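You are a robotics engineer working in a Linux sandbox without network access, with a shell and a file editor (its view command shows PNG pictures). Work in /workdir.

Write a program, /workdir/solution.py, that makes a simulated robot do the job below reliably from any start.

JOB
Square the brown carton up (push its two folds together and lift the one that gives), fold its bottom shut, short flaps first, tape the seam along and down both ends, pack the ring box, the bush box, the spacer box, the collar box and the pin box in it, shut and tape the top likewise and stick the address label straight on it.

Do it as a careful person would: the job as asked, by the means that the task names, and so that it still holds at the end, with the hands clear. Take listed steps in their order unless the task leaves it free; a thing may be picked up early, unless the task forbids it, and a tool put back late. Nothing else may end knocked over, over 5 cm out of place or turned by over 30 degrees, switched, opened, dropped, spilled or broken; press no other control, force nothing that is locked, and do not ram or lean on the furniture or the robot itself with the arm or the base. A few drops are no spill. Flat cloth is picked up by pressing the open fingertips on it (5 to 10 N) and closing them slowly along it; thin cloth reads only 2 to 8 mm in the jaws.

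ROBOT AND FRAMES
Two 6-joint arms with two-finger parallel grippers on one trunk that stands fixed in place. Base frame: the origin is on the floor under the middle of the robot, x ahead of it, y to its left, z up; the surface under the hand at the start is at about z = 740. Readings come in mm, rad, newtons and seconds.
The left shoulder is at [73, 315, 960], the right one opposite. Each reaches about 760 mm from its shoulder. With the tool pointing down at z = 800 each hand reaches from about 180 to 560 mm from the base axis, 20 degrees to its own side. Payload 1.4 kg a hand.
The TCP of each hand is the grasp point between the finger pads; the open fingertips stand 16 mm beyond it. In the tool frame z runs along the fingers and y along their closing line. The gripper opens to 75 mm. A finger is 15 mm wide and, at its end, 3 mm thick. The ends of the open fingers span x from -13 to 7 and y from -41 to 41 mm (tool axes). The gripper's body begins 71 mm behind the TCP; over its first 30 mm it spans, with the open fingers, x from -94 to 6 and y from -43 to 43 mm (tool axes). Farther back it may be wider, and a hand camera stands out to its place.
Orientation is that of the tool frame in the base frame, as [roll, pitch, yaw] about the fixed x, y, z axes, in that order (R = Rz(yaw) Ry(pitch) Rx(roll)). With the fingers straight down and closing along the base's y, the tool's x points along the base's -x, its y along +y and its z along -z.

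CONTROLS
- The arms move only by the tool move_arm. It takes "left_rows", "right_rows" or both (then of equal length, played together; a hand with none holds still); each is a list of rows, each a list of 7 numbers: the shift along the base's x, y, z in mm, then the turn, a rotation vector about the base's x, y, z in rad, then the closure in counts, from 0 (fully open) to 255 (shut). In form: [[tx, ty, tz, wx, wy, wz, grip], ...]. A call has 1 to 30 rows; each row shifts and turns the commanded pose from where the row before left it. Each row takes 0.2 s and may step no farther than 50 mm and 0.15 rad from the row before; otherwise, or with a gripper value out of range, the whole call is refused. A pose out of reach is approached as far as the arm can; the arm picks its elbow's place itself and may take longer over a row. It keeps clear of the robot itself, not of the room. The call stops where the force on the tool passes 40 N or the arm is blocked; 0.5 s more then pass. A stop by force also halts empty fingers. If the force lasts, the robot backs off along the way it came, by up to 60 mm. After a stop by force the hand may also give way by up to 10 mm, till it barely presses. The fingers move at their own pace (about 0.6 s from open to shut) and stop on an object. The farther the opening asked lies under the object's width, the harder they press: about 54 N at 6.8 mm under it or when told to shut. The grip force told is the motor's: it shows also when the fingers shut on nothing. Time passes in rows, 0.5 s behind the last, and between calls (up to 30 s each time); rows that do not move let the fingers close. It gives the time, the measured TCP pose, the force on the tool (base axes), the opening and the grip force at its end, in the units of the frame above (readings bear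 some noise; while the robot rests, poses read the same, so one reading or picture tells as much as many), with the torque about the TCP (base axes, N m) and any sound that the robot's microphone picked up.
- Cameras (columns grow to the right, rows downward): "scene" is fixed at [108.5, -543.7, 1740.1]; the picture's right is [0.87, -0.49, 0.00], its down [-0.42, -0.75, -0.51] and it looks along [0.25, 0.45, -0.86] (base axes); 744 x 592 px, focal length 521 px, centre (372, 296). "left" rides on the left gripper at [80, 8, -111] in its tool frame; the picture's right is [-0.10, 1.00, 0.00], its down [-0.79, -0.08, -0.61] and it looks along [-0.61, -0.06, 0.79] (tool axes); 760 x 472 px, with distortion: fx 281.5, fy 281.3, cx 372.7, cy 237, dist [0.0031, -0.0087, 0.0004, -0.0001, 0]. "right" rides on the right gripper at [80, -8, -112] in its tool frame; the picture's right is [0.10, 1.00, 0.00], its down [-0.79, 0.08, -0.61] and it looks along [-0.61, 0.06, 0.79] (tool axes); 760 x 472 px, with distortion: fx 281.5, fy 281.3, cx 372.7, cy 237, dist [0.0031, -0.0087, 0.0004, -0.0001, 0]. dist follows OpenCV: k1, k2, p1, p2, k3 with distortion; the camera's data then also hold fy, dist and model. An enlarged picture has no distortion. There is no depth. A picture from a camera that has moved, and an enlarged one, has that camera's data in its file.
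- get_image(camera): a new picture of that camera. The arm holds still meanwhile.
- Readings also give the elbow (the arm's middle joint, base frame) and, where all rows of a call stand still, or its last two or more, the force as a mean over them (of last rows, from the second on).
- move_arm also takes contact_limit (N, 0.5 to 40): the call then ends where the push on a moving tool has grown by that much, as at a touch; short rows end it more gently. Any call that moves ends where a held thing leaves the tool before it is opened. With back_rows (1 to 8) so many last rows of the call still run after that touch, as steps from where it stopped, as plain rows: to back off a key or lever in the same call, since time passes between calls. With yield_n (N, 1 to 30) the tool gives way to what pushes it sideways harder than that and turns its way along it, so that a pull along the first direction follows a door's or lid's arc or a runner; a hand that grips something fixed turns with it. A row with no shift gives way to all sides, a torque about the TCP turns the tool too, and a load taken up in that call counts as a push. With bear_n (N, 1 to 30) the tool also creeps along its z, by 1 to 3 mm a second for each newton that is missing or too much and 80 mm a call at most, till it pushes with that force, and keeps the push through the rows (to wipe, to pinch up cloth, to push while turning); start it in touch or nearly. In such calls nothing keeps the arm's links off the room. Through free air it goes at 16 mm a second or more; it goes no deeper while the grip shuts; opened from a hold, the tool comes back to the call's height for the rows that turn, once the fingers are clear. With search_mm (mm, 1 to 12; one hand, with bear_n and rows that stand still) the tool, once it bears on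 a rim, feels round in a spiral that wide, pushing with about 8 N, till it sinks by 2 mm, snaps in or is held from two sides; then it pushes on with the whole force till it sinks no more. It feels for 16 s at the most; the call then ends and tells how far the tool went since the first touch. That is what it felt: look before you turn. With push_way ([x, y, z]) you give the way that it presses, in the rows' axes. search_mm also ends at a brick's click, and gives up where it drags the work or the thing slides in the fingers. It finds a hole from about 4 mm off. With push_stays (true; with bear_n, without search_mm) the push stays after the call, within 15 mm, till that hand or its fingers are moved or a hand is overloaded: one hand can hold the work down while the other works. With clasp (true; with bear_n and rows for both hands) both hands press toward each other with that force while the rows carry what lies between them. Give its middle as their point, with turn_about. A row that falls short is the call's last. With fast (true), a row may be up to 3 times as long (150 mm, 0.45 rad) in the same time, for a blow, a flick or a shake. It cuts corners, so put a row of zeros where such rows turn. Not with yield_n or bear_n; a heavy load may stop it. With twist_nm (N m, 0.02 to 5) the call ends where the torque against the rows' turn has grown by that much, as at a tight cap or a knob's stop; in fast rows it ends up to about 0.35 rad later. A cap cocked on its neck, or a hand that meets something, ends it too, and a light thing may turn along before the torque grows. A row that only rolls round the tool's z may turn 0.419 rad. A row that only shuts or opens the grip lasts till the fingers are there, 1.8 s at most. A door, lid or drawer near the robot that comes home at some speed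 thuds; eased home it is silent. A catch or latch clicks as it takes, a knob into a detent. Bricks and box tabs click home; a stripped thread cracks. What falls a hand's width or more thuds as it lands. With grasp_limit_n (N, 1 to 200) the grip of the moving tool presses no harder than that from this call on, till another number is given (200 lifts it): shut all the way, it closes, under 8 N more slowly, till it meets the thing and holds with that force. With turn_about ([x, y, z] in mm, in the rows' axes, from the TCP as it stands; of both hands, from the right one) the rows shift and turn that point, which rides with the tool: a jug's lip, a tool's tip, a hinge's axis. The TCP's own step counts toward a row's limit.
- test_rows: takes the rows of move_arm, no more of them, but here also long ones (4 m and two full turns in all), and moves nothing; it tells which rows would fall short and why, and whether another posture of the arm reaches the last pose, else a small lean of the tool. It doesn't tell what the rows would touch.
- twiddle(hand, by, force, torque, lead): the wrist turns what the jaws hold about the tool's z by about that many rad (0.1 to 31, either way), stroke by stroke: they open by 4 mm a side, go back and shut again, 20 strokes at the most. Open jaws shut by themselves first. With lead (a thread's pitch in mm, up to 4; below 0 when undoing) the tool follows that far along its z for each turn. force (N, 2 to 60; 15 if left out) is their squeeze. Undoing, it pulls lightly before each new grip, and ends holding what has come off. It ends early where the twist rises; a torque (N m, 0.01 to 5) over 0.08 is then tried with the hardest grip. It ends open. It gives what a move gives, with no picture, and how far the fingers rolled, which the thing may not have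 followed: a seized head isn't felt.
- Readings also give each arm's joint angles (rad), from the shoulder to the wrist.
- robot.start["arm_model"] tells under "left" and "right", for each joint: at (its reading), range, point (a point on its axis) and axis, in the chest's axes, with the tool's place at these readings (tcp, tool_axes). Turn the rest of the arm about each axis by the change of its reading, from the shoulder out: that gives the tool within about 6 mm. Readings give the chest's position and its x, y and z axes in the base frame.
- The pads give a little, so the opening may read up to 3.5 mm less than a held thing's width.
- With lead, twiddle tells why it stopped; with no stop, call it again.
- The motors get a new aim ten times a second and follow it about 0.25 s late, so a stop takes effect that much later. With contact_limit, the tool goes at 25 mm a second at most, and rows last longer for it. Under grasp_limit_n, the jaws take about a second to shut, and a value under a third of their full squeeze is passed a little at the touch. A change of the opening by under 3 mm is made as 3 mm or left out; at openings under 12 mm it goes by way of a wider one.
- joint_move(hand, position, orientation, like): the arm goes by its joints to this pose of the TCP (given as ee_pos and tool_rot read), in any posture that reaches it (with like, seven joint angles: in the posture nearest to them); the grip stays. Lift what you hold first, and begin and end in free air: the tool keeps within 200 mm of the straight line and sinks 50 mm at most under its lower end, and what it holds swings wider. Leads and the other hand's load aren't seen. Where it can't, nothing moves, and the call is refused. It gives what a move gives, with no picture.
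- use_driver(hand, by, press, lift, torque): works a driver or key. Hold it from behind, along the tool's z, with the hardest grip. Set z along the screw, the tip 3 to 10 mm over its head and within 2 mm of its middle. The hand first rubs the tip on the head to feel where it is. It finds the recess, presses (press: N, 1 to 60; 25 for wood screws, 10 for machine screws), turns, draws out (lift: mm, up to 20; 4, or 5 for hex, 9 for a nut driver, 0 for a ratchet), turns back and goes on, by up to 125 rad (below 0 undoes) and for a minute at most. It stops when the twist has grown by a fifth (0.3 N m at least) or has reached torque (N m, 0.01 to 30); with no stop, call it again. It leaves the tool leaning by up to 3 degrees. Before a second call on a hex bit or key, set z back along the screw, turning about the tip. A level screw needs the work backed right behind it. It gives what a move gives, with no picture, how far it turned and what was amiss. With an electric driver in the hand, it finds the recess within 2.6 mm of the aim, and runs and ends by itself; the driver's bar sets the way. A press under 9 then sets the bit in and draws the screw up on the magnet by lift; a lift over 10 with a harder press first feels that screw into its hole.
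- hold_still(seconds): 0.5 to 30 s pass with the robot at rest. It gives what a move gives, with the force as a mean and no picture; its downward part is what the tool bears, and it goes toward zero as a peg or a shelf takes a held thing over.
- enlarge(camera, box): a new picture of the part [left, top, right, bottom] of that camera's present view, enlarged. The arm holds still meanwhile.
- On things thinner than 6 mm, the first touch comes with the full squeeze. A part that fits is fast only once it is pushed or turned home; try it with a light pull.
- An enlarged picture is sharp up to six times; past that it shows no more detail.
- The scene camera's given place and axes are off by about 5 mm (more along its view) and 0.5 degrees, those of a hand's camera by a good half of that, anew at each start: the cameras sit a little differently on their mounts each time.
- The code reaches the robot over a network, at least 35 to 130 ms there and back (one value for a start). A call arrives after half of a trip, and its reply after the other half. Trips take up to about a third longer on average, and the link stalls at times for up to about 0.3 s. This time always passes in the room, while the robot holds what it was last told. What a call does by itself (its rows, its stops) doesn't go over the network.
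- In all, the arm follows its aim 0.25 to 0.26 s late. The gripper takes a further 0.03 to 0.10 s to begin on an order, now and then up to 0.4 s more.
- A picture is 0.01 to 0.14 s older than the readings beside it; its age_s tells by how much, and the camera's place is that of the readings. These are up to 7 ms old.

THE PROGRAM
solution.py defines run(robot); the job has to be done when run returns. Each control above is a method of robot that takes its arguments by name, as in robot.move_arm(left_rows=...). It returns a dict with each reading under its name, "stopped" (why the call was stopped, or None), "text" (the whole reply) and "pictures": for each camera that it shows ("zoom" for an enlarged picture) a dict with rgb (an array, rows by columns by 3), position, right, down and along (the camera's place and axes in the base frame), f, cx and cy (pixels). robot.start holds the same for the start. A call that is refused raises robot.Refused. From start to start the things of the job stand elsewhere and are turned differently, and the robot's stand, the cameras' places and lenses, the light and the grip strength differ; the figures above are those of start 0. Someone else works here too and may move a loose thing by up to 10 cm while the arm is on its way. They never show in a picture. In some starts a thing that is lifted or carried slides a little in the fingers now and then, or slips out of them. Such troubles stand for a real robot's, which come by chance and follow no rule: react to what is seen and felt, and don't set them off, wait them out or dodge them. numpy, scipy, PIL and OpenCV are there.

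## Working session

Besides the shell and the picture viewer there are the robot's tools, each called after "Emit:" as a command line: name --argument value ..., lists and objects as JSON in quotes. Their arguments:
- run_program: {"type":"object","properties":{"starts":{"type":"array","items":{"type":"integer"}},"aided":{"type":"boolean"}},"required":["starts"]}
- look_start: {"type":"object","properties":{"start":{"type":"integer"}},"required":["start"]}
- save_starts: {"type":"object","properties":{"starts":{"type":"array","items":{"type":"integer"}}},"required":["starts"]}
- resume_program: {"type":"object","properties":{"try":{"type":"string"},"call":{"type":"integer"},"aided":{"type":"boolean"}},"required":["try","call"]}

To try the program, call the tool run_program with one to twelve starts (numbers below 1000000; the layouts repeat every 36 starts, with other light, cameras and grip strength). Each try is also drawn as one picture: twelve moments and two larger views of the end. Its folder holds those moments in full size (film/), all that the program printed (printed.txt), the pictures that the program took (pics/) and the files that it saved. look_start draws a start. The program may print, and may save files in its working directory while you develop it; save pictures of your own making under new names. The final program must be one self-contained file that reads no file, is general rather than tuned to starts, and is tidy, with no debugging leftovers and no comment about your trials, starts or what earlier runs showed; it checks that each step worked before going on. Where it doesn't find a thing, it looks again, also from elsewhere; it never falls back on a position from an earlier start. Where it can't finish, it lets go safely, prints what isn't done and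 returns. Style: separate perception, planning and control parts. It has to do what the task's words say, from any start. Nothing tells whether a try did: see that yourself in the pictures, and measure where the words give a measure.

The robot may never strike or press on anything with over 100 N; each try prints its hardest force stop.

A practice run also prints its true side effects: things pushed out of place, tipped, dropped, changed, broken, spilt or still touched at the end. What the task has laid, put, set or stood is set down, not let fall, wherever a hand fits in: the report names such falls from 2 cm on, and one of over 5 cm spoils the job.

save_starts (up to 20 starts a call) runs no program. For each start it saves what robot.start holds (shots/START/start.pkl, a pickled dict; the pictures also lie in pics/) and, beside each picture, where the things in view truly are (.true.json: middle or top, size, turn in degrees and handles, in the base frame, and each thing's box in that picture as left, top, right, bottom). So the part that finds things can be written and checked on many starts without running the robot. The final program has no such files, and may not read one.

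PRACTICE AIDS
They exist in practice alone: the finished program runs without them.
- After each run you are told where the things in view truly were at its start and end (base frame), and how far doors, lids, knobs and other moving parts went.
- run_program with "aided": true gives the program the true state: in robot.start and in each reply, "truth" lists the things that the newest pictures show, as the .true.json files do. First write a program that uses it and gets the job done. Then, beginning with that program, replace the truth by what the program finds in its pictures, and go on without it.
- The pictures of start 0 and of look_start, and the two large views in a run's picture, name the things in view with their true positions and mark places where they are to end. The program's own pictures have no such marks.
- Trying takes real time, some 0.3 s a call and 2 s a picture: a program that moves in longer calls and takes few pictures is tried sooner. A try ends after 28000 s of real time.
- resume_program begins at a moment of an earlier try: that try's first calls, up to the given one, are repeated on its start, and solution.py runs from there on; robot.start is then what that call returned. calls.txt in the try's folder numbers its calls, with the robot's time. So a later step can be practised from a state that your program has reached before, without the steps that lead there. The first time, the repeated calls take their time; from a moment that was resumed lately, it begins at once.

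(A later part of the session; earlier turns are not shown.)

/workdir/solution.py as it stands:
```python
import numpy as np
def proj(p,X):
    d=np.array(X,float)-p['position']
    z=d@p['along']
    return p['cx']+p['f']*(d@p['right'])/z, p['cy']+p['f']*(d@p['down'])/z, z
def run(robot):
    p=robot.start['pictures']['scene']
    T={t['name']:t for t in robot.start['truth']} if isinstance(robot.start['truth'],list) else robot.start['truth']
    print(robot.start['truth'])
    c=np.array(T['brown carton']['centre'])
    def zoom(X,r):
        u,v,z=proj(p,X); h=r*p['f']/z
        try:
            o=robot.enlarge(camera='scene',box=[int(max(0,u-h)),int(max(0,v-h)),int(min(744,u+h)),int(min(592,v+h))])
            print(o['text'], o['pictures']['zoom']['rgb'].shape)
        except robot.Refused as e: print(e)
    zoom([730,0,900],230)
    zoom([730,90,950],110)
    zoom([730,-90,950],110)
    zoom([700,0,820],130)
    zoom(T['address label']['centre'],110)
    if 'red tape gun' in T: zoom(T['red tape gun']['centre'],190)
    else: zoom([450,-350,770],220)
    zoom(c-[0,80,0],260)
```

Emit:
run_program --starts '[6,9,11]' --aided true

```text
start 6: the program ran to its end; ended at 0 s after 7 calls; force stops 0; side effects: none; picture: runs/003_start6/film.png
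truly, at the start (base frame, mm): brown carton middle [502.0, 14.0, 742.0], turned -88.0 degrees; ring box middle [533.0, 234.0, 760.0], turned -174.0 degrees; brown carton inside top [457.0, 13.0, 828.0], turned -88.0 degrees; bush box middle [364.0, 417.0, 757.0], turned -82.0 degrees; spacer box middle [357.0, 302.0, 755.0], turned 174.0 degrees; collar box middle [513.0, 358.0, 756.0], turned 44.0 degrees; pin box middle [321.0, -524.0, 754.0], turned 103.0 degrees; address label middle [632.0, 310.0, 815.0], turned -103.0 degrees; red tape gun middle [484.0, -373.0, 769.0], turned -3.0 degrees; brown carton right bottom flap middle [417.0, -193.0, 745.0], turned to -0.0 degrees (shut 90.0, open 0.0); brown carton back bottom flap middle [412.0, -158.0, 752.0], turned to 0.0 degrees (shut 90.0, open 0.0); delivery note pad middle [530.0, 470.0, 746.0], turned -93.0 degrees; twine spool middle [610.0, -570.0, 785.0], turned -90.0 degrees; brown carton back wall middle [506.0, -156.0, 752.0], turned to 178.0 degrees (shut 90.0, open 0.0); brown carton right top flap middle [597.0, -188.0, 745.0], turned to -0.0 degrees (shut 90.0, open 0.0)
truly, at the end (base frame, mm): brown carton middle [502.0, 14.0, 742.0], turned -88.0 degrees; ring box middle [533.0, 234.0, 760.0], turned -174.0 degrees; brown carton inside top [457.0, 13.0, 828.0], turned -88.0 degrees; bush box middle [364.0, 417.0, 757.0], turned -82.0 degrees; spacer box middle [357.0, 302.0, 755.0], turned 174.0 degrees; collar box middle [513.0, 358.0, 756.0], turned 44.0 degrees; pin box middle [321.0, -524.0, 754.0], turned 103.0 degrees; address label middle [632.0, 310.0, 815.0], turned -103.0 degrees; red tape gun middle [484.0, -373.0, 769.0], turned -3.0 degrees; brown carton right bottom flap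 middle [417.0, -193.0, 745.0], turned to -0.0 degrees (shut 90.0, open 0.0); brown carton back bottom flap middle [412.0, -158.0, 752.0], turned to 0.0 degrees (shut 90.0, open 0.0); delivery note pad middle [530.0, 470.0, 746.0], turned -93.0 degrees; twine spool middle [610.0, -570.0, 785.0], turned -90.0 degrees; brown carton back wall middle [506.0, -156.0, 752.0], turned to 178.0 degrees (shut 90.0, open 0.0); brown carton right top flap middle [597.0, -188.0, 745.0], turned to -0.0 degrees (shut 90.0, open 0.0)
truly, parts that move: brown carton right bottom flap turns from 90 (shut) to 0 (open) degrees: -0 at the start, -0 to -0 on the way, -0 at the end; brown carton back bottom flap turns from 90 (shut) to 0 (open) degrees: 0 at the start, 0 to 0 on the way, 0 at the end; brown carton back wall turns from 90 (shut) to 0 (open) degrees: 178 at the start, 178 to 178 on the way, 178 at the end; brown carton right top flap turns from 90 (shut) to 0 (open) degrees: -0 at the start, -0 to -0 on the way, -0 at the end
0, 158.0], 'yaw': -88.0}, {'name': 'bush box', 'centre': [364.0, 417.0, 757.0], 'size': [48.0, 70.0, 34.0], 'yaw': -82.0, 'tilt': 0, 'foot_top_z': [740.0, 774.0]}, {'name': 'spacer box', 'centre': [357.0, 302.0, 755.0], 'size': [46.0, 66.0, 30.0], 'yaw': 174.0, 'tilt': 0, 'foot_top_z': [740.0, 770.0]}, {'name': 'collar box', 'centre': [513.0, 358.0, 756.0], 'size': [50.0, 64.0, 32.0], 'yaw': 44.0, 'tilt': 0, 'foot_top_z': [740.0, 772.0]}, {'name': 'pin box', 'centre': [321.0, -524.0, 754.0], 'size': [40.0, 70.0, 28.0], 'yaw': 103.0, 'tilt': 0, 'foot_top_z': [740.0, 768.0]}, {'name': 'address label', 'centre': [632.0, 310.0, 815.0], 'size': [76.0, 114.0, 0.0], 'yaw': -103.0, 'tilt': 0, 'foot_top_z': [814.0, 816.0]}, {'name': 'red tape gun', 'centre': [484.0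, -373.0, 769.0], 'size': [307.0, 125.0, 58.0], 'yaw': -3.0, 'tilt': 0, 'foot_top_z': [740.0, 798.0], 'handles': [[390.0, -385.0, 769.0]]}, {'name': 'brown carton right bottom flap', 'centre': [417.0, -193.0, 745.0], 'handles': [[382.0, -167.0, 744.0]], 'moves': 'turns', 'axis': [-0.03, 1.0, -0.03], 'pivot': [460.0, -192.0, 745.0], 'now': -0.0, 'shut_open': [90.0, 0.0]}, {'name': 'brown carton back bottom flap', 'centre': [412.0, -158.0, 752.0], 'handles': [[379.0, -198.0, 752.0]], 'moves': 'turns', 'axis': [0.03, -1.0, 0.0], 'pivot': [456.0, -157.0, 752.0], 'now': 0.0, 'shut_open': [90.0, 0.0]}, {'name': 'delivery note pad', 'centre': [530.0, 470.0, 746.0], 'size': [105.0, 148.0, 12.0], 'yaw': -93.0, 'tilt': 0, 'foot_top_z': [740.0, 752.0]}, {'name': 'twine spool', 'centre': [610.0, -570.0, 785.0], 'size': [84.0, 84.0, 90.0], 'yaw': -90.0, 'tilt': 0, 'foot_top_z': [740.0, 830.0]}, {'name': 'brown carton back wall', 'centre': [506.0, -156.0, 752.0], 'moves': 'turns', 'axis': [-1.0, -0.03, 0.0], 'pivot': [509.0, -276.0, 750.0], 'now': 178.0, 'shut_open': [90.0, 0.0]}, {'name': 'brown carton right top flap', 'centre': [597.0, -188.0, 745.0], 'handles': [[632.0, -187.0, 745.0]], 'moves': 'turns', 'axis': [0.03, -1.0, 0.03], 'pivot': [554.0, -190.0, 745.0], 'now': -0.0, 'shut_open': [90.0, 0.0]}]
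2.31 times; it has an f, cx and cy of its own (592, 744, 3)
4.62 times; it has an f, cx and cy of its own (592, 744, 3)
4.70 times; it has an f, cx and cy of its own (592, 744, 3)
4.32 times; it has an f, cx and cy of its own (592, 744, 3)
4.89 times; it has an f, cx and cy of its own (592, 744, 3)
3.00 times; it has an f, cx and cy of its own (592, 744, 3)
2.18 times; it has an f, cx and cy of its own (592, 744, 3)

start 9: the program ran to its end; ended at 1 s after 7 calls; force stops 0; side effects: none; picture: runs/003_start9/film.png
truly, at the start (base frame, mm): brown carton middle [343.0, 55.0, 742.0], turned -89.0 degrees; ring box middle [276.0, 280.0, 760.0], turned -7.0 degrees; brown carton inside top [298.0, 54.0, 828.0], turned -89.0 degrees; bush box middle [257.0, 414.0, 757.0], turned 160.0 degrees; spacer box middle [367.0, 281.0, 755.0], turned 151.0 degrees; collar box middle [361.0, 401.0, 756.0], turned 41.0 degrees; pin box middle [408.0, -464.0, 754.0], turned 99.0 degrees; address label middle [527.0, 333.0, 815.0], turned -100.0 degrees; brown carton front bottom flap middle [249.0, 53.0, 742.0], turned to 0.0 degrees (shut 90.0, open 0.0); brown carton left bottom flap middle [252.0, 88.0, 749.0], turned to 0.0 degrees (shut 90.0, open 0.0); brown carton left wall middle [342.0, 90.0, 749.0], turned to 2.0 degrees (shut 90.0, open 0.0); brown carton back bottom flap middle [253.0, -117.0, 752.0], turned to 0.0 degrees (shut 90.0, open 0.0); brown carton back wall middle [347.0, -115.0, 752.0], turned to 178.0 degrees (shut 90.0, open 0.0); brown carton left top flap middle [432.0, 92.0, 749.0], turned to 0.0 degrees (shut 90.0, open 0.0); label feeder middle [552.0, 328.0, 777.0], turned -100.0 degrees; brown carton front top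 flap middle [437.0, 57.0, 742.0], turned to 0.0 degrees (shut 90.0, open 0.0)
truly, at the end (base frame, mm): brown carton middle [343.0, 55.0, 742.0], turned -89.0 degrees; ring box middle [276.0, 280.0, 760.0], turned -7.0 degrees; brown carton inside top [298.0, 54.0, 828.0], turned -89.0 degrees; bush box middle [257.0, 414.0, 757.0], turned 160.0 degrees; spacer box middle [367.0, 281.0, 755.0], turned 151.0 degrees; collar box middle [361.0, 401.0, 756.0], turned 41.0 degrees; pin box middle [408.0, -464.0, 754.0], turned 99.0 degrees; address label middle [527.0, 333.0, 815.0], turned -100.0 degrees; brown carton front bottom flap middle [249.0, 53.0, 742.0], turned to 0.0 degrees (shut 90.0, open 0.0); brown carton left bottom flap middle [252.0, 88.0, 749.0], turned to 0.0 degrees (shut 90.0, open 0.0); brown carton left wall middle [342.0, 90.0, 749.0], turned to 2.0 degrees (shut 90.0, open 0.0); brown carton back bottom flap middle [253.0, -117.0, 752.0], turned to 0.0 degrees (shut 90.0, open 0.0); brown carton back wall middle [347.0, -115.0, 752.0], turned to 178.0 degrees (shut 90.0, open 0.0); brown carton left top flap middle [432.0, 92.0, 749.0], turned to 0.0 degrees (shut 90.0, open 0.0); label feeder middle [552.0, 328.0, 777.0], turned -100.0 degrees; brown carton front top flap middle [437.0, 57.0, 742.0], turned to 0.0 degrees (shut 90.0, open 0.0)
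truly, parts that move: brown carton front bottom flap turns from 90 (shut) to 0 (open) degrees: 0 at the start, 0 to 0 on the way, 0 at the end; brown carton left bottom flap turns from 90 (shut) to 0 (open) degrees: 0 at the start, 0 to 0 on the way, 0 at the end; brown carton left wall turns from 90 (shut) to 0 (open) degrees: 2 at the start, 2 to 2 on the way, 2 at the end; brown carton back bottom flap turns from 90 (shut) to 0 (open) degrees: 0 at the start, 0 to 0 on the way, 0 at the end; brown carton back wall turns from 90 (shut) to 0 (open) degrees: 178 at the start, 178 to 178 on the way, 178 at the end; brown carton left top flap turns from 90 (shut) to 0 (open) degrees: 0 at the start, 0 to 0 on the way, 0 at the end; brown carton front top flap turns from 90 (shut) to 0 (open) degrees: 0 at the start, 0 to 0 on the way, 0 at the end
: [740.0, 770.0]}, {'name': 'collar box', 'centre': [361.0, 401.0, 756.0], 'size': [50.0, 64.0, 32.0], 'yaw': 41.0, 'tilt': 0, 'foot_top_z': [740.0, 772.0]}, {'name': 'pin box', 'centre': [408.0, -464.0, 754.0], 'size': [40.0, 70.0, 28.0], 'yaw': 99.0, 'tilt': 0, 'foot_top_z': [740.0, 768.0]}, {'name': 'address label', 'centre': [527.0, 333.0, 815.0], 'size': [76.0, 114.0, 0.0], 'yaw': -100.0, 'tilt': 0, 'foot_top_z': [814.0, 816.0]}, {'name': 'brown carton front bottom flap', 'centre': [249.0, 53.0, 742.0], 'handles': [[213.0, 91.0, 742.0]], 'moves': 'turns', 'axis': [-0.03, 1.0, 0.0], 'pivot': [292.0, 54.0, 742.0], 'now': 0.0, 'shut_open': [90.0, 0.0]}, {'name': 'brown carton left bottom flap', 'centre': [252.0, 88.0, 749.0], 'handles': [[218.0, 60.0, 750.0]], 'moves': 'turns', 'axis': [0.03, -1.0, 0.03], 'pivot': [295.0, 89.0, 749.0], 'now': 0.0, 'shut_open': [90.0, 0.0]}, {'name': 'brown carton left wall', 'centre': [342.0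, 90.0, 749.0], 'moves': 'turns', 'axis': [-1.0, -0.03, 0.0], 'pivot': [344.0, 5.0, 750.0], 'now': 2.0, 'shut_open': [90.0, 0.0]}, {'name': 'brown carton back bottom flap', 'centre': [253.0, -117.0, 752.0], 'handles': [[220.0, -157.0, 752.0]], 'moves': 'turns', 'axis': [0.03, -1.0, 0.0], 'pivot': [297.0, -116.0, 752.0], 'now': 0.0, 'shut_open': [90.0, 0.0]}, {'name': 'brown carton back wall', 'centre': [347.0, -115.0, 752.0], 'moves': 'turns', 'axis': [-1.0, -0.03, 0.0], 'pivot': [350.0, -235.0, 750.0], 'now': 178.0, 'shut_open': [90.0, 0.0]}, {'name': 'brown carton left top flap', 'centre': [432.0, 92.0, 749.0], 'handles': [[467.0, 93.0, 749.0]], 'moves': 'turns', 'axis': [-0.03, 1.0, -0.03], 'pivot': [389.0, 91.0, 749.0], 'now': 0.0, 'shut_open': [90.0, 0.0]}, {'name': 'label feeder', 'centre': [552.0, 328.0, 777.0], 'size': [120.0, 118.0, 75.0], 'yaw': -100.0, 'tilt': 0, 'foot_top_z': [740.0, 815.0]}, {'name': 'brown carton front top flap', 'centre': [437.0, 57.0, 742.0], 'handles': [[471.0, 58.0, 742.0]], 'moves': 'turns', 'axis': [0.03, -1.0, 0.0], 'pivot': [394.0, 56.0, 742.0], 'now': 0.0, 'shut_open': [90.0, 0.0]}]
2.26 times; it has an f, cx and cy of its own (592, 744, 3)
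4.42 times; it has an f, cx and cy of its own (592, 744, 3)
4.93 times; it has an f, cx and cy of its own (592, 744, 3)
4.03 times; it has an f, cx and cy of its own (592, 744, 3)
3.57 times; it has an f, cx and cy of its own (592, 744, 3)
2.78 times; it has an f, cx and cy of its own (592, 744, 3)
1.90 times; it has an f, cx and cy of its own (592, 744, 3)

start 11: the program ran to its end; ended at 1 s after 7 calls; force stops 0; side effects: none; picture: runs/003_start11/film.png
truly, at the start (base frame, mm): brown carton middle [485.0, 87.0, 742.0], turned -95.0 degrees; ring box middle [343.0, 272.0, 760.0], turned -170.0 degrees; brown carton inside top [441.0, 91.0, 828.0], turned -95.0 degrees; bush box middle [356.0, 483.0, 757.0], turned -47.0 degrees; spacer box middle [665.0, 151.0, 755.0], turned -99.0 degrees; collar box middle [472.0, 352.0, 756.0], turned 52.0 degrees; pin box middle [437.0, -425.0, 754.0], turned -70.0 degrees; address label middle [628.0, 357.0, 815.0], turned -101.0 degrees; brown carton left bottom flap middle [399.0, 130.0, 749.0], turned to 0.0 degrees (shut 90.0, open 0.0); brown carton back bottom flap middle [376.0, -74.0, 752.0], turned to 0.0 degrees (shut 90.0, open 0.0); brown carton front bottom flap middle [392.0, 95.0, 742.0], turned to 0.0 degrees (shut 90.0, open 0.0); brown carton right bottom flap middle [377.0, -109.0, 745.0], turned to -0.0 degrees (shut 90.0, open 0.0); brown carton left wall middle [488.0, 122.0, 749.0], turned to 2.0 degrees (shut 90.0, open 0.0); brown carton back wall middle [470.0, -82.0, 752.0], turned to 178.0 degrees (shut 90.0, open 0.0); brown carton right wall middle [467.0, -117.0, 745.0], turned to 2.0 degrees (shut 90.0, open 0.0); brown carton left top flap middle [578.0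, 114.0, 749.0], turned to 0.0 degrees (shut 90.0, open 0.0)
truly, at the end (base frame, mm): brown carton middle [485.0, 87.0, 742.0], turned -95.0 degrees; ring box middle [343.0, 272.0, 760.0], turned -170.0 degrees; brown carton inside top [441.0, 91.0, 828.0], turned -95.0 degrees; bush box middle [356.0, 483.0, 757.0], turned -47.0 degrees; spacer box middle [665.0, 151.0, 755.0], turned -99.0 degrees; collar box middle [472.0, 352.0, 756.0], turned 52.0 degrees; pin box middle [437.0, -425.0, 754.0], turned -70.0 degrees; address label middle [628.0, 357.0, 815.0], turned -101.0 degrees; brown carton left bottom flap middle [399.0, 130.0, 749.0], turned to 0.0 degrees (shut 90.0, open 0.0); brown carton back bottom flap middle [376.0, -74.0, 752.0], turned to 0.0 degrees (shut 90.0, open 0.0); brown carton front bottom flap middle [392.0, 95.0, 742.0], turned to 0.0 degrees (shut 90.0, open 0.0); brown carton right bottom flap middle [377.0, -109.0, 745.0], turned to -0.0 degrees (shut 90.0, open 0.0); brown carton left wall middle [488.0, 122.0, 749.0], turned to 2.0 degrees (shut 90.0, open 0.0); brown carton back wall middle [470.0, -82.0, 752.0], turned to 178.0 degrees (shut 90.0, open 0.0); brown carton right wall middle [467.0, -117.0, 745.0], turned to 2.0 degrees (shut 90.0, open 0.0); brown carton left top flap middle [578.0, 114.0, 749.0], turned to 0.0 degrees (shut 90.0, open 0.0)
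truly, parts that move: brown carton left bottom flap turns from 90 (shut) to 0 (open) degrees: 0 at the start, 0 to 0 on the way, 0 at the end; brown carton back bottom flap turns from 90 (shut) to 0 (open) degrees: 0 at the start, 0 to 0 on the way, 0 at the end; brown carton front bottom flap turns from 90 (shut) to 0 (open) degrees: 0 at the start, 0 to 0 on the way, 0 at the end; brown carton right bottom flap turns from 90 (shut) to 0 (open) degrees: -0 at the start, -0 to -0 on the way, -0 at the end; brown carton left wall turns from 90 (shut) to 0 (open) degrees: 2 at the start, 2 to 2 on the way, 2 at the end; brown carton back wall turns from 90 (shut) to 0 (open) degrees: 178 at the start, 178 to 178 on the way, 178 at the end; brown carton right wall turns from 90 (shut) to 0 (open) degrees: 2 at the start, 2 to 2 on the way, 2 at the end; brown carton left top flap turns from 90 (shut) to 0 (open) degrees: 0 at the start, 0 to 0 on the way, 0 at the end
.0, 352.0, 756.0], 'size': [50.0, 64.0, 32.0], 'yaw': 52.0, 'tilt': 0, 'foot_top_z': [740.0, 772.0]}, {'name': 'pin box', 'centre': [437.0, -425.0, 754.0], 'size': [40.0, 70.0, 28.0], 'yaw': -70.0, 'tilt': 0, 'foot_top_z': [740.0, 768.0]}, {'name': 'address label', 'centre': [628.0, 357.0, 815.0], 'size': [76.0, 114.0, 0.0], 'yaw': -101.0, 'tilt': 0, 'foot_top_z': [814.0, 816.0]}, {'name': 'brown carton left bottom flap', 'centre': [399.0, 130.0, 749.0], 'handles': [[362.0, 106.0, 750.0]], 'moves': 'turns', 'axis': [-0.09, -1.0, 0.03], 'pivot': [442.0, 126.0, 749.0], 'now': 0.0, 'shut_open': [90.0, 0.0]}, {'name': 'brown carton back bottom flap', 'centre': [376.0, -74.0, 752.0], 'handles': [[338.0, -110.0, 752.0]], 'moves': 'turns', 'axis': [-0.09, -1.0, 0.0], 'pivot': [419.0, -78.0, 752.0], 'now': 0.0, 'shut_open':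 [90.0, 0.0]}, {'name': 'brown carton front bottom flap', 'centre': [392.0, 95.0, 742.0], 'handles': [[361.0, 137.0, 742.0]], 'moves': 'turns', 'axis': [0.09, 1.0, 0.0], 'pivot': [435.0, 91.0, 742.0], 'now': 0.0, 'shut_open': [90.0, 0.0]}, {'name': 'brown carton right bottom flap', 'centre': [377.0, -109.0, 745.0], 'handles': [[345.0, -79.0, 744.0]], 'moves': 'turns', 'axis': [0.09, 1.0, -0.03], 'pivot': [420.0, -113.0, 745.0], 'now': -0.0, 'shut_open': [90.0, 0.0]}, {'name': 'brown carton left wall', 'centre': [488.0, 122.0, 749.0], 'moves': 'turns', 'axis': [-1.0, 0.09, 0.0], 'pivot': [481.0, 37.0, 750.0], 'now': 2.0, 'shut_open': [90.0, 0.0]}, {'name': 'brown carton back wall', 'centre': [470.0, -82.0, 752.0], 'moves': 'turns', 'axis': [-1.0, 0.09, 0.0], 'pivot': [459.0, -202.0, 750.0], 'now': 178.0, 'shut_open': [90.0, 0.0]}, {'name': 'brown carton right wall', 'centre': [467.0, -117.0, 745.0], 'moves': 'turns', 'axis': [-1.0, 0.09, 0.0], 'pivot': [474.0, -33.0, 743.0], 'now': 2.0, 'shut_open': [90.0, 0.0]}, {'name': 'brown carton left top flap', 'centre': [578.0, 114.0, 749.0], 'handles': [[613.0, 111.0, 749.0]], 'moves': 'turns', 'axis': [0.09, 1.0, -0.03], 'pivot': [535.0, 118.0, 749.0], 'now': 0.0, 'shut_open': [90.0, 0.0]}]
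2.08 times; it has an f, cx and cy of its own (592, 744, 3)
4.35 times; it has an f, cx and cy of its own (592, 744, 3)
3.95 times; it has an f, cx and cy of its own (592, 744, 3)
3.92 times; it has an f, cx and cy of its own (592, 744, 3)
5.33 times; it has an f, cx and cy of its own (592, 744, 3)
1.97 times; it has an f, cx and cy of its own (592, 744, 3)
2.01 times; it has an f, cx and cy of its own (592, 744, 3)
```

```bash
cd /workdir; ls -R runs/003_start6 | head -50; cat runs/003_start6/calls.txt; python3 - <<'E'
from PIL import Image
import glob
for s in (6,9,11):
    fs=sorted(glob.glob(f'/workdir/runs/003_start{s}/pics/*zoom*.png'))
    print(fs)
    W=Image.new('RGB',(3*744,2*592))
    for i,f in enumerate([fs[0],fs[1],fs[2],fs[4],fs[5],fs[6]]):
        W.paste(Image.open(f),((i%3)*744,(i//3)*592))
    W.save(f'/workdir/view/z{s}.png')
E
```

```text
runs/003_start6:
calls.txt
film
film.png
pics
printed.txt
solution.py

runs/003_start6/film:
00_0s.png
01_0s.png
02_0s.png
03_0s.png
04_0s.png
05_0s.png
06_0s.png
07_0s.png
08_0s.png
09_0s.png
10_0s.png
11_0s.png

runs/003_start6/pics:
000_left.json
000_left.png
000_right.json
000_right.png
000_scene.json
000_scene.png
001_zoom.json
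001_zoom.png
002_zoom.json
002_zoom.png
003_zoom.json
003_zoom.png
004_zoom.json
004_zoom.png
005_zoom.json
005_zoom.png
006_zoom.json
006_zoom.png
007_zoom.json
007_zoom.png
1 0.1 s enlarge
2 0.1 s enlarge
3 0.2 s enlarge
4 0.3 s enlarge
5 0.3 s enlarge
6 0.4 s enlarge
7 0.5 s enlarge
['/workdir/runs/003_start6/pics/001_zoom.png', '/workdir/runs/003_start6/pics/002_zoom.png', '/workdir/runs/003_start6/pics/003_zoom.png', '/workdir/runs/003_start6/pics/004_zoom.png', '/workdir/runs/003_start6/pics/005_zoom.png', '/workdir/runs/003_start6/pics/006_zoom.png', '/workdir/runs/003_start6/pics/007_zoom.png']
['/workdir/runs/003_start9/pics/001_zoom.png', '/workdir/runs/003_start9/pics/002_zoom.png', '/workdir/runs/003_start9/pics/003_zoom.png', '/workdir/runs/003_start9/pics/004_zoom.png', '/workdir/runs/003_start9/pics/005_zoom.png', '/workdir/runs/003_start9/pics/006_zoom.png', '/workdir/runs/003_start9/pics/007_zoom.png']
['/workdir/runs/003_start11/pics/001_zoom.png', '/workdir/runs/003_start11/pics/002_zoom.png', '/workdir/runs/003_start11/pics/003_zoom.png', '/workdir/runs/003_start11/pics/004_zoom.png', '/workdir/runs/003_start11/pics/005_zoom.png', '/workdir/runs/003_start11/pics/006_zoom.png', '/workdir/runs/003_start11/pics/007_zoom.png']
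```

View /workdir/view/z6.png

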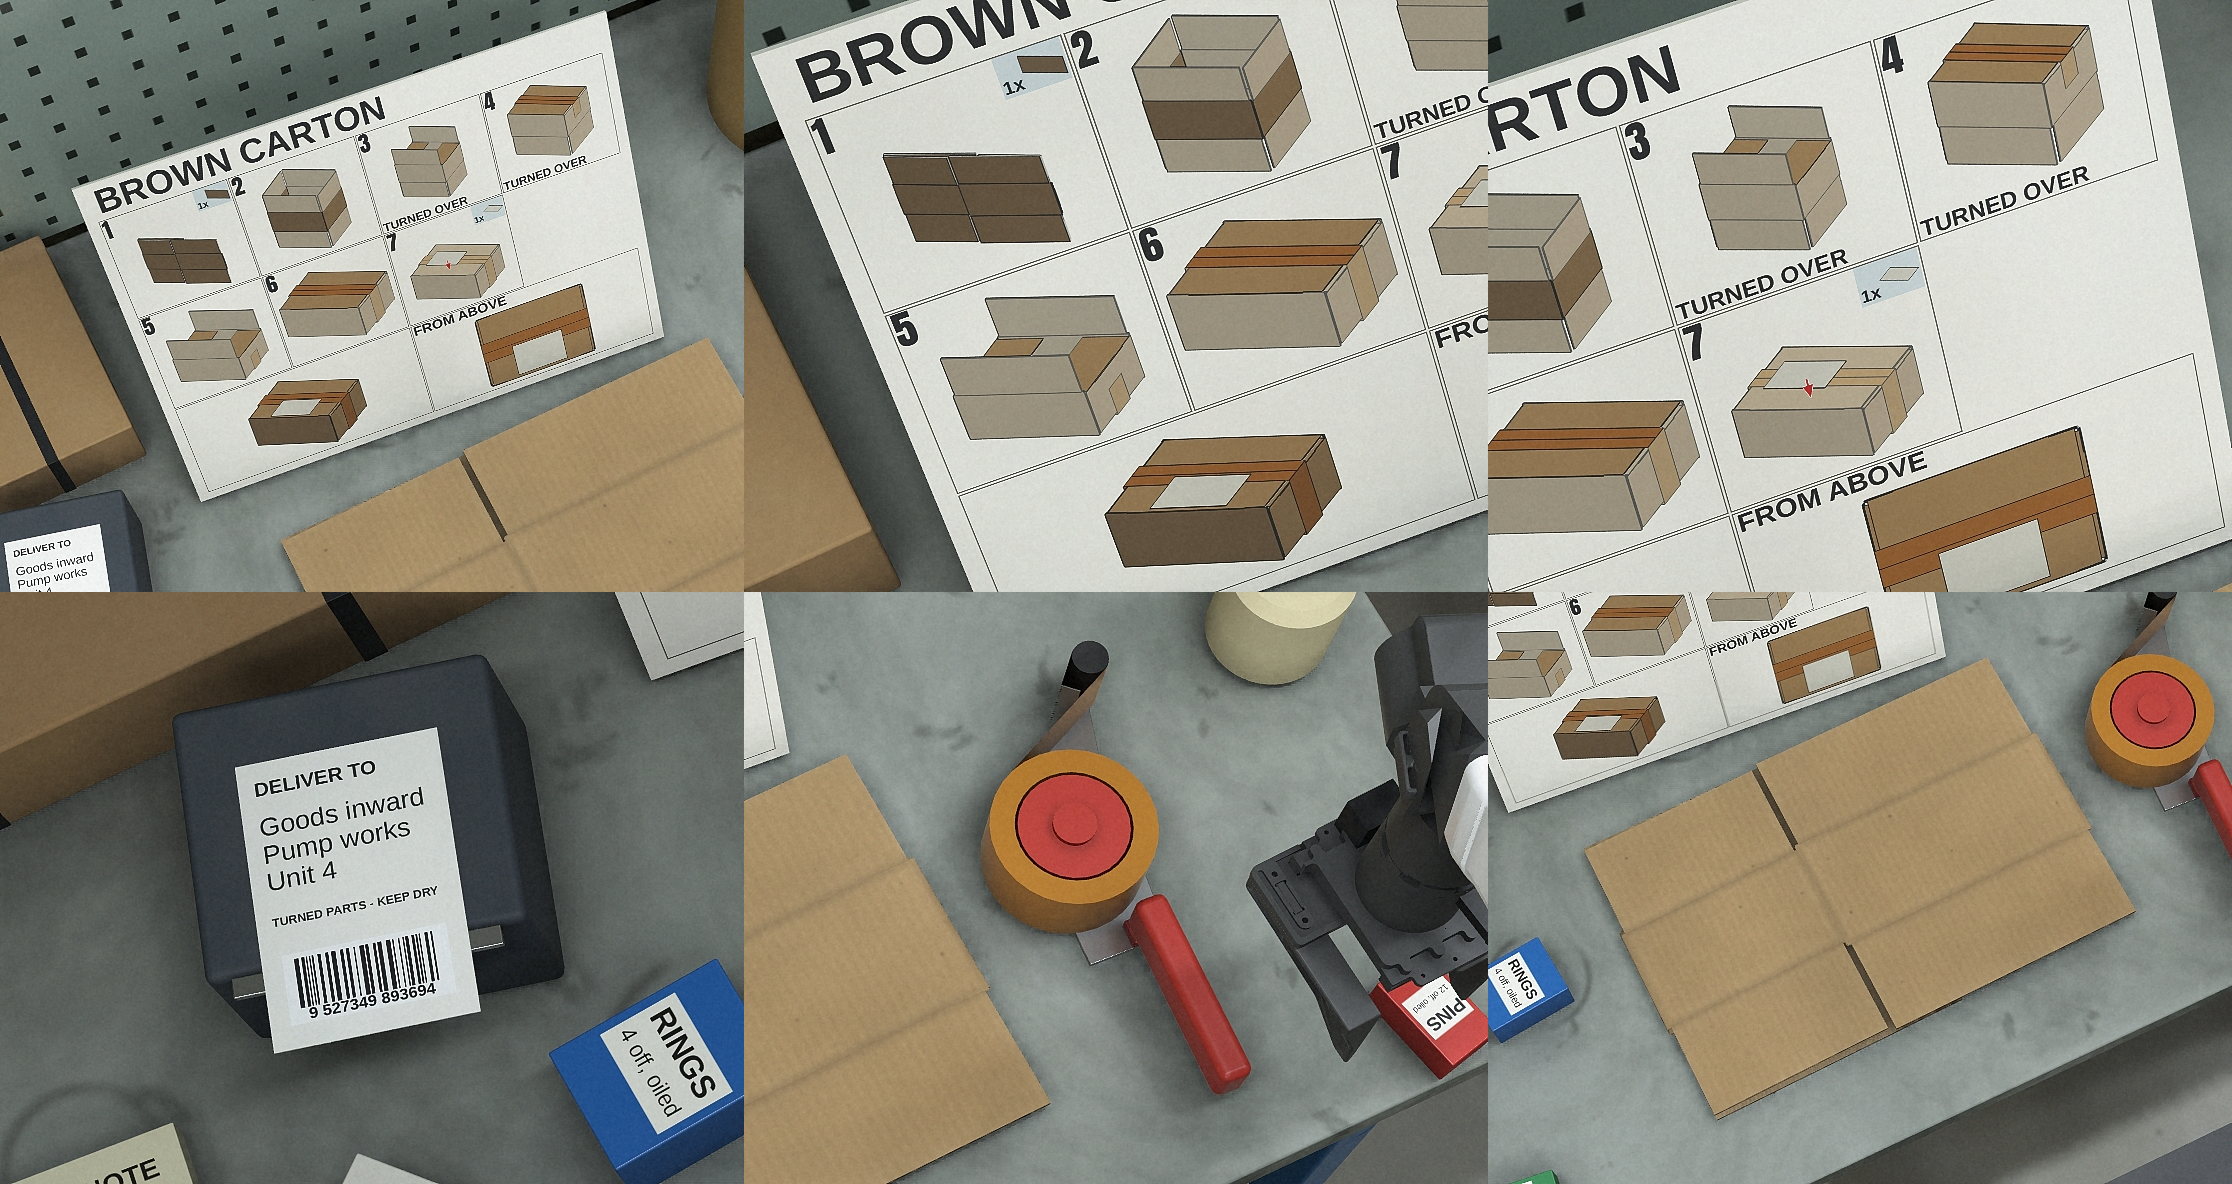

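View /workdir/view/z9.png

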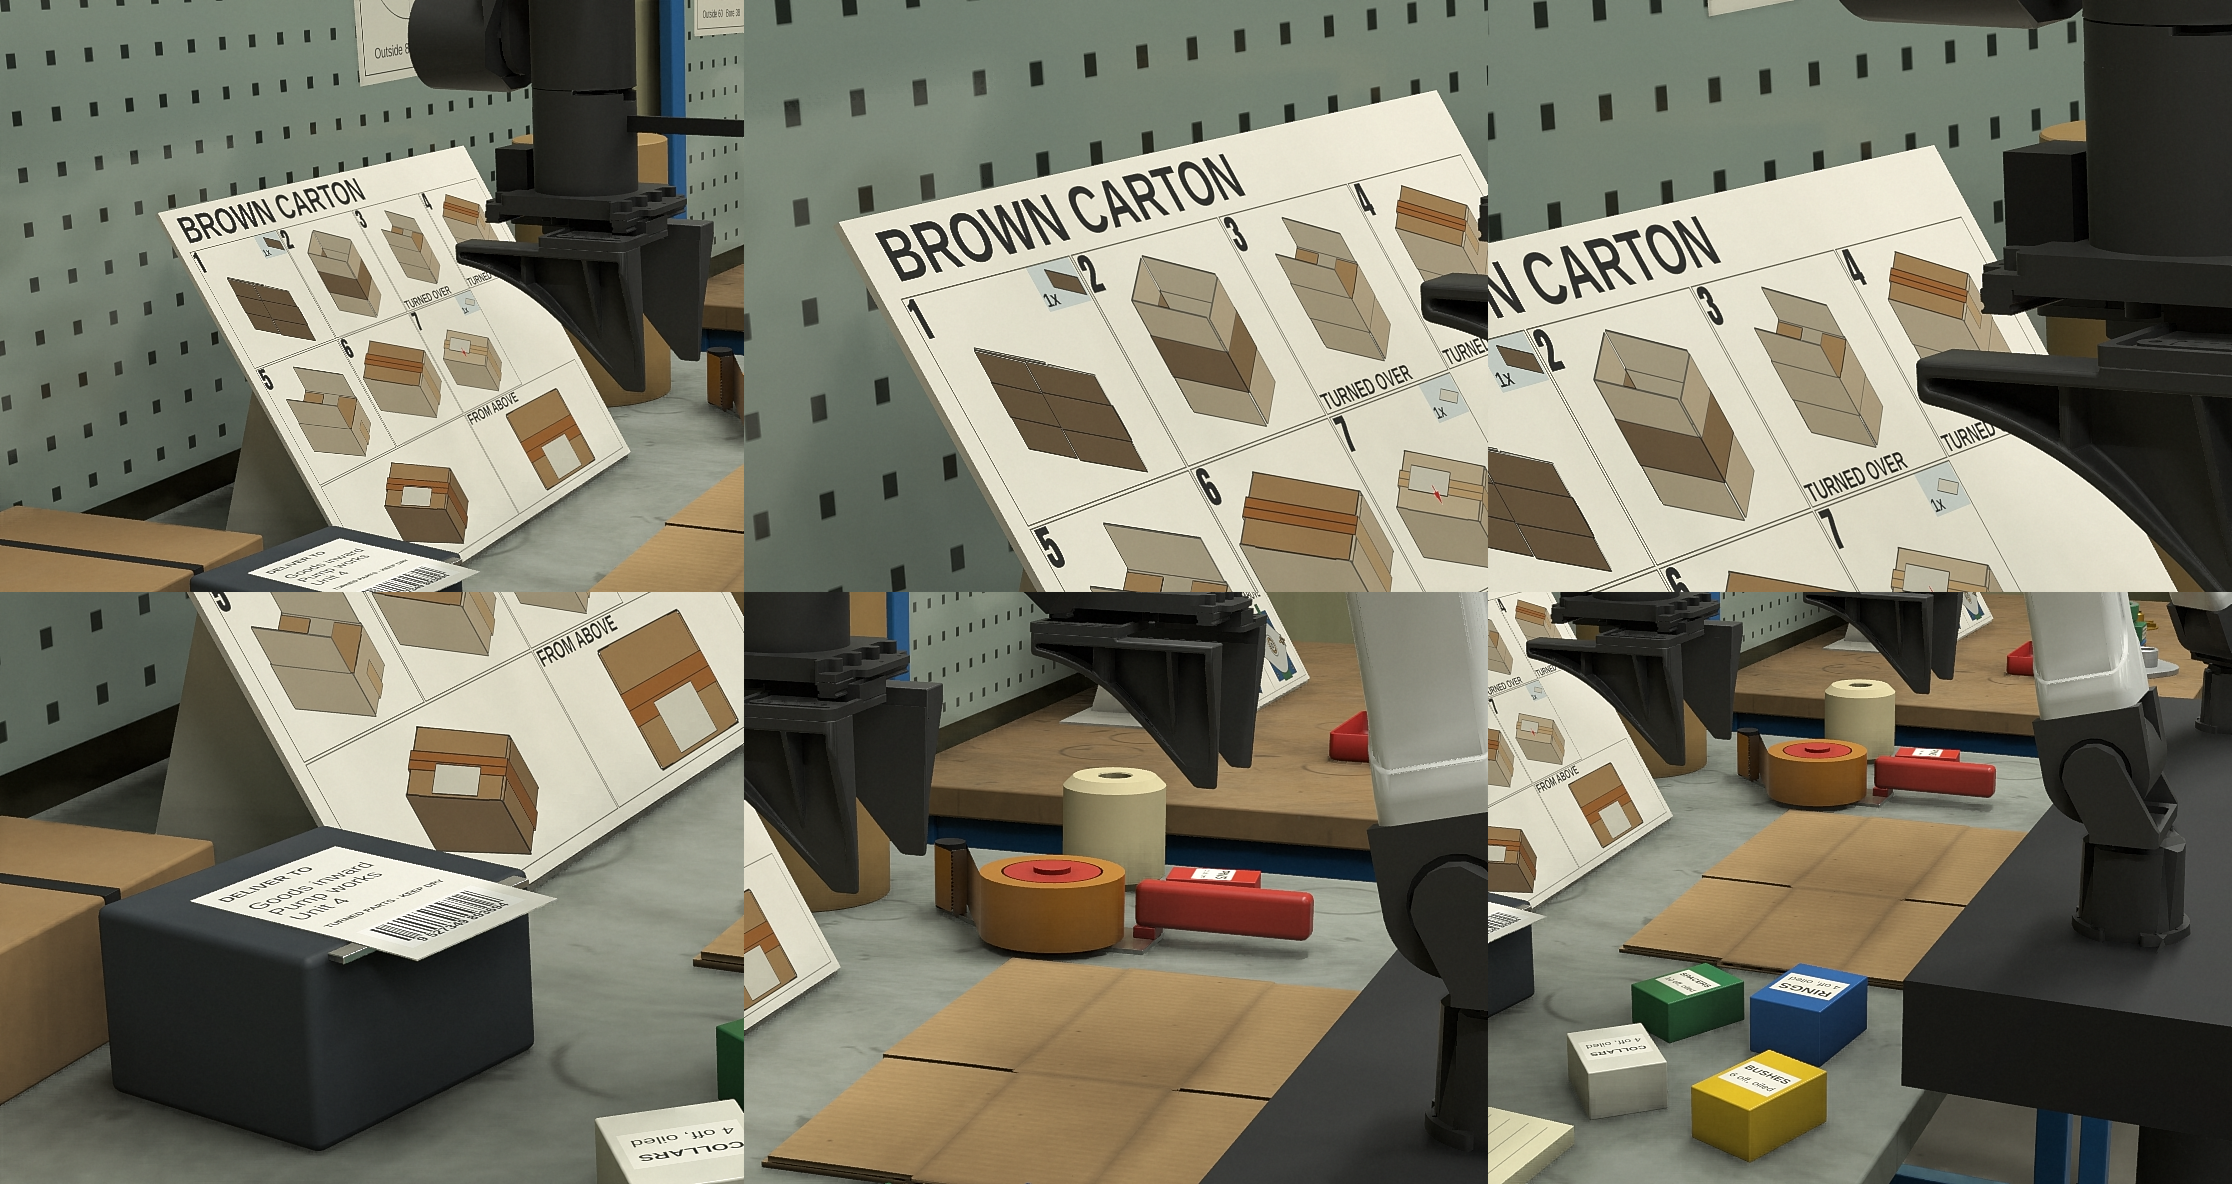

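```bash
cd /workdir; cat > dev/kin0.py <<'E'
import pickle, numpy as np
from scipy.spatial.transform import Rotation as Rot
np.set_printoptions(precision=3,suppress=True,linewidth=160)
for s in (0,1,6,9):
  d=pickle.load(open(f'/workdir/shots/{s}/start.pkl','rb'))
  for h in ('left','right'):
    m=d['arm_model'][h]
    P=np.array(m['point']);A=np.array(m['axis']);q=np.array(m['at'])
    tcp=np.array(m['tcp']);R=np.array(m['tool_axes']).T
    q0=np.array([0,0,0,np.pi/2,0,np.pi/2,0])
    # bring to q0, from the wrist in
    for j in range(6,-1,-1):
        if j==2: continue
        a=A[j]/np.linalg.norm(A[j]); M=Rot.from_rotvec(a*(q0[j]-q[j])).as_matrix()
        tcp=M@(tcp-P[j])+P[j]; R=M@R
        for k in range(j+1,7):
            P[k]=M@(P[k]-P[j])+P[j]; A[k]=M@A[k]
    print(s,h); print(np.c_[P,A][[0,1,3,4,5,6]]); print(tcp,R.ravel())
E
python3 dev/kin0.py | head -70
```

```text
0 left
[[ 60.    300.    -40.9     0.      0.     -1.   ]
 [ 79.961 299.975  -0.     -0.      1.      0.   ]
 [ 79.999 299.968 263.981  -0.      1.     -0.   ]
 [325.04  299.997 324.007  -0.      1.      0.   ]
 [399.049 299.971 363.489   0.      0.      1.   ]
 [434.35  300.015 323.986  -1.     -0.      0.   ]]
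[565.303 300.032 279.927] [-0. -0.  1. -0.  1.  0. -1. -0. -0.]
0 right
[[  60.    -300.     -40.9      0.       0.       1.   ]
 [  79.986 -299.947    0.       0.       1.       0.   ]
 [  80.021 -300.013  264.018    0.       1.       0.   ]
 [ 325.008 -299.957  323.98     0.       1.       0.   ]
 [ 398.977 -300.034  363.422   -0.      -0.      -1.   ]
 [ 434.324 -299.994  323.956    1.      -0.      -0.   ]]
[ 565.333 -299.996  279.894] [-0.  0.  1. -0.  1. -0. -1.  0. -0.]
1 left
[[ 60.    300.    -40.9     0.      0.     -1.   ]
 [ 79.964 299.942  -0.     -0.      1.      0.   ]
 [ 80.017 299.969 263.971  -0.      1.     -0.   ]
 [324.954 299.93  323.987  -0.      1.     -0.   ]
 [398.985 300.007 363.555  -0.     -0.      1.   ]
 [434.256 300.032 323.993  -1.     -0.     -0.   ]]
[565.287 300.058 280.063] [ 0. -0.  1. -0.  1.  0. -1. -0.  0.]
1 right
[[  60.    -300.     -40.9      0.       0.       1.   ]
 [  80.032 -300.       0.      -0.       1.       0.   ]
 [  80.041 -299.999  263.978   -0.       1.      -0.   ]
 [ 324.953 -299.972  323.999   -0.       1.      -0.   ]
 [ 399.003 -299.972  363.599   -0.      -0.      -1.   ]
 [ 434.258 -299.931  324.039    1.      -0.      -0.   ]]
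[ 565.294 -300.007  280.036] [-0. -0.  1. -0.  1. -0. -1. -0. -0.]
6 left
[[ 60.    300.    -40.9     0.      0.     -1.   ]
 [ 80.021 299.968   0.      0.      1.      0.   ]
 [ 79.971 299.989 263.995   0.      1.      0.   ]
 [325.068 299.97  324.012   0.      1.      0.   ]
 [399.089 300.028 363.446   0.     -0.      1.   ]
 [434.37  300.004 323.941  -1.     -0.      0.   ]]
[565.387 299.978 279.968] [-0.  0.  1. -0.  1.  0. -1.  0. -0.]
6 right
[[  60.    -300.     -40.9      0.       0.       1.   ]
 [  80.024 -299.967   -0.      -0.       1.       0.   ]
 [  80.026 -299.939  263.966   -0.       1.      -0.   ]
 [ 324.999 -299.993  323.978   -0.       1.      -0.   ]
 [ 398.995 -300.022  363.502   -0.      -0.      -1.   ]
 [ 434.309 -299.956  323.985    1.      -0.      -0.   ]]
[ 565.303 -300.048  279.895] [-0.  0.  1. -0.  1. -0. -1. -0. -0.]
9 left
[[ 60.    300.    -40.9     0.      0.     -1.   ]
 [ 80.004 299.987   0.      0.      1.      0.   ]
 [ 79.952 299.934 264.003   0.      1.      0.   ]
 [325.014 300.007 324.037   0.      1.     -0.   ]
 [399.07  299.978 363.468   0.     -0.      1.   ]
 [434.317 299.99  324.025  -1.      0.      0.   ]]
[565.335 299.997 279.955] [ 0. -0.  1.  0.  1. -0. -1.  0. -0.]
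9 right
[[  60.    -300.     -40.9      0.       0.       1.   ]
 [  79.975 -299.975   -0.      -0.       1.       0.   ]
 [  79.98  -299.929  264.043   -0.       1.      -0.   ]
 [ 325.065 -299.969  323.999   -0.       1.      -0.   ]
 [ 399.048 -300.008  363.444   -0.      -0.      -1.   ]
 [ 434.37  -300.025  323.934    1.       0.      -0.   ]]
[ 565.37  -299.96   279.932] [-0. -0.  1. -0.  1.  0. -1.  0. -0.]
```

```bash
cd /workdir; cat > dev/base.py <<'E'
import math, time, pickle
import numpy as np
import cv2
from scipy.spatial.transform import Rotation as Rot
np.set_printoptions(precision=1,suppress=True,linewidth=200)
TABLE=740.0
LIM=np.array([[-2.58,3.02],[-1.536,2.059],[0.035,3.054],[-1.536,1.536],[0.035,3.107],[-2.059,2.059]])
SIDE={'left':1.0,'right':-1.0}
def Rx(a): return Rot.from_rotvec([a,0,0]).as_matrix()
def Ry(a): return Rot.from_rotvec([0,a,0]).as_matrix()
def Rz(a): return Rot.from_rotvec([0,0,a]).as_matrix()
rad=math.radians; deg=math.degrees
def V(*a): return np.array(a,float)
def unit(v):
    v=np.asarray(v,float); return v/np.linalg.norm(v)
DOWN=np.diag([-1.,1.,-1.])
R_ZERO=np.array([[0,0,1.],[0,1,0],[-1,0,0]])
def frame(z,x):
    z=unit(z); x=np.asarray(x,float); x=unit(x-z*(x@z)); return np.c_[x,np.cross(z,x),z]
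def chain(hand,q):
    s=SIDE[hand]
    R=Rz(-s*q[0]); p=V(60,300*s,960)+R@V(20,0,0); pts=[p]
    R=R@Ry(q[1]); p=p+R@V(0,0,264); pts.append(p)
    R=R@Ry(q[2]-math.pi/2); p=p+R@V(245,0,60); pts.append(p)
    R=R@Ry(q[3]); p=p+R@V(74,0,0); pts.append(p); R4=R
    R=R@Rz(s*(q[4]-math.pi/2))@Rx(-s*q[5])@R_ZERO
    p=p+R@V(44,0,166.3); pts.append(p)
    return pts,R,R4
def fk(hand,q):
    pts,R,_=chain(hand,q); return pts[-1],R
def ik(hand,p,R):
    """joint angles and the margin (rad) to the nearest limit; negative when out of reach"""
    s=SIDE[hand]
    W=p-R@V(44,0,166.3)-V(60,300*s,960)
    yaw=math.atan2(W[1],W[0]); A=Rz(-yaw); W=A@W-V(20,0,0); Rl=A@R; z=Rl[:,2]
    psi=math.asin(max(-1,min(1,z[1]))); phi=math.atan2(-z[2],z[0])
    if phi<-2.0: phi+=2*math.pi
    M=(Ry(phi)@Rz(psi)).T@Rl@R_ZERO.T
    roll=math.atan2(M[2,1],M[1,1])
    J=W-74*V(math.cos(phi),0,-math.sin(phi))
    d=math.hypot(J[0],J[2]); L1=264.; L2=math.hypot(245,60)
    c=(d*d-L1*L1-L2*L2)/(2*L1*L2); bend=math.acos(max(-1,min(1,c)))
    q2=math.atan2(J[0],J[2])-math.atan2(L2*math.sin(bend),L1+L2*math.cos(bend))
    q3=bend+math.atan2(60,245)
    q=V(-s*yaw,q2,q3,phi+math.pi/2-q2-q3,s*psi+math.pi/2,-s*roll)
    m=min((q-LIM[:,0]).min(),(LIM[:,1]-q).min(),(L1+L2-d)/100)
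    return q,m
E
cat > dev/t_kin.py <<'E'
exec(open('/workdir/dev/base.py').read())
np.set_printoptions(precision=3)
for s in (0,1,6):
  d=pickle.load(open(f'/workdir/shots/{s}/start.pkl','rb'))
  for h in SIDE:
    q=np.array(d[h+'_joint angles'])[[0,1,3,4,5,6]]
    p,R=fk(h,q); print(p,d[h+'_ee_pos'],Rot.from_matrix(R).as_euler('xyz'),d[h+'_tool_rot']); print(ik(h,p,R),q)
for h in SIDE:
  q=V(.3,.5,1.2,-.4,2.2,1.1); print(ik(h,*fk(h,q)))
E
python3 dev/t_kin.py
cat > dev/e1.py <<'E'
def run(robot):
    t0=time.time()
    T={t['name']:t for t in robot.start['truth']}
    st={'r':robot.start}
    def pose(h):
        r=st['r']; return np.array(r[h+'_ee_pos']),Rot.from_euler('xyz',r[h+'_tool_rot']).as_matrix()
    cmd={h:pose(h) for h in SIDE}
    def go(h,p,R,g=0,step=40,**kw):
        p0,R0=cmd[h]; w=Rot.from_matrix(R@R0.T).as_rotvec()
        n=int(max(1,np.ceil(np.linalg.norm(p-p0)/step),np.ceil(np.linalg.norm(w)/0.14)))
        rows=[list((p-p0)/n)+list(w/n)+[g]]*n
        t=time.time()
        r=robot.move_arm(**{h+'_rows':rows},**kw); st['r']=r; cmd[h]=(p,R)
        pm,Rm=pose(h)
        print(h,n,'rows; ik',round(ik(h,p,R)[1],2),'err',pm-p,np.degrees(Rot.from_matrix(Rm@R.T).as_rotvec()),'F',r[h+'_force'],'t',r['time_s'],r['stopped'],list(r.get('pictures',{})),'real %.1f'%(time.time()-t))
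        return r
    g=np.array(T['red tape gun']['centre']); print(T['red tape gun'])
    r=go('right',V(g[0]-20,g[1],900),DOWN); print(r['text']); print(r.keys())
    r=go('right',V(g[0]-20,g[1],900),DOWN)
    r=go('right',V(g[0]-20,g[1],900),DOWN)
    r=go('right',V(g[0]-20,g[1],905),DOWN)
    r=go('right',V(g[0]-20,g[1],900),DOWN)
    def shots(X,rr):
        r=robot.get_image(camera='right'); p=r['pictures']['right']; print(r['text'])
        d=X-p['position']; z=d@p['along']; u=p['cx']+p['f']*(d@p['right'])/z; v=p['cy']+p['f']*(d@p['down'])/z; h=rr*p['f']/z
        o=robot.enlarge(camera='right',box=[int(max(0,u-h*1.5)),int(max(0,v-h)),int(min(760,u+h*1.5)),int(min(472,v+h))])
    tip=g+Rz(rad(T['red tape gun']['yaw']))@V(115,0,0)
    r=go('right',V(g[0]+20,g[1],900),DOWN); shots(tip,60)
    r=go('right',V(g[0]+10,g[1]+100,830),Rz(rad(-50))@DOWN); shots(tip,60)
    r=go('right',V(g[0]+10,g[1]+100,900),Rz(rad(-50))@DOWN)
    r=go('right',V(g[0]+10,g[1]-100,900),Rz(rad(50))@DOWN)
    r=go('right',V(g[0]+10,g[1]-100,830),Rz(rad(50))@DOWN); shots(tip,60)
    r=go('right',V(g[0]+10,g[1]-100,900),Rz(rad(50))@DOWN)
    print('total real',time.time()-t0)
E
cat dev/base.py dev/e1.py > solution.py
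```

```text
[252.823 589.063 958.651] [252.7, 588.8, 958.4] [ 3.127  0.005 -3.13 ] [3.128, 0.003, -3.131]
(array([-0.883,  0.382,  1.452,  1.293,  1.576, -0.871]), np.float64(0.24299999999999988)) [-0.883  0.382  1.452  1.293  1.576 -0.871]
[ 298.293 -398.466  980.691] [298.3, -398.8, 980.6] [-3.14  -0.018  3.132] [-3.14, -0.018, 3.131]
(array([-0.333,  0.117,  1.702,  1.339,  1.578, -0.323]), np.float64(0.19700000000000073)) [-0.333  0.117  1.702  1.339  1.578 -0.323]
[ 279.536  281.379 1021.138] [279.3, 281.3, 1021.3] [3.133 0.004 3.138] [3.133, 0.004, 3.138]
(array([ 0.077, -0.023,  1.684,  1.477,  1.58 ,  0.073]), np.float64(0.059000000000000385)) [ 0.077 -0.023  1.684  1.477  1.58   0.073]
[270.038 -19.628 959.129] [269.9, -20.0, 958.8] [ 3.129 -0.003 -3.128] [3.129, -0.003, -3.128]
(array([0.831, 0.408, 1.415, 1.311, 1.56 , 0.817]), np.float64(0.22500000000000053)) [0.831 0.408 1.415 1.311 1.56  0.817]
[228.7   502.569 989.153] [228.9, 502.6, 989.0] [ 3.134 -0.007 -3.135] [3.133, -0.007, -3.136]
(array([-0.756,  0.082,  1.705,  1.354,  1.581, -0.749]), np.float64(0.1819999999999995)) [-0.756  0.082  1.705  1.354  1.581 -0.749]
[ 288.281 -418.774  954.281] [288.5, -418.8, 954.4] [-3.138 -0.015  3.136] [-3.138, -0.016, 3.135]
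(array([-0.407,  0.112,  1.812,  1.23 ,  1.58 , -0.401]), np.float64(0.3059999999999996)) [-0.407  0.112  1.812  1.23   1.58  -0.401]
(array([ 0.3,  0.5,  1.2, -0.4,  2.2,  1.1]), 0.5828516672901032)
(array([ 0.3,  0.5,  1.2, -0.4,  2.2,  1.1]), 0.5828516672901032)
```

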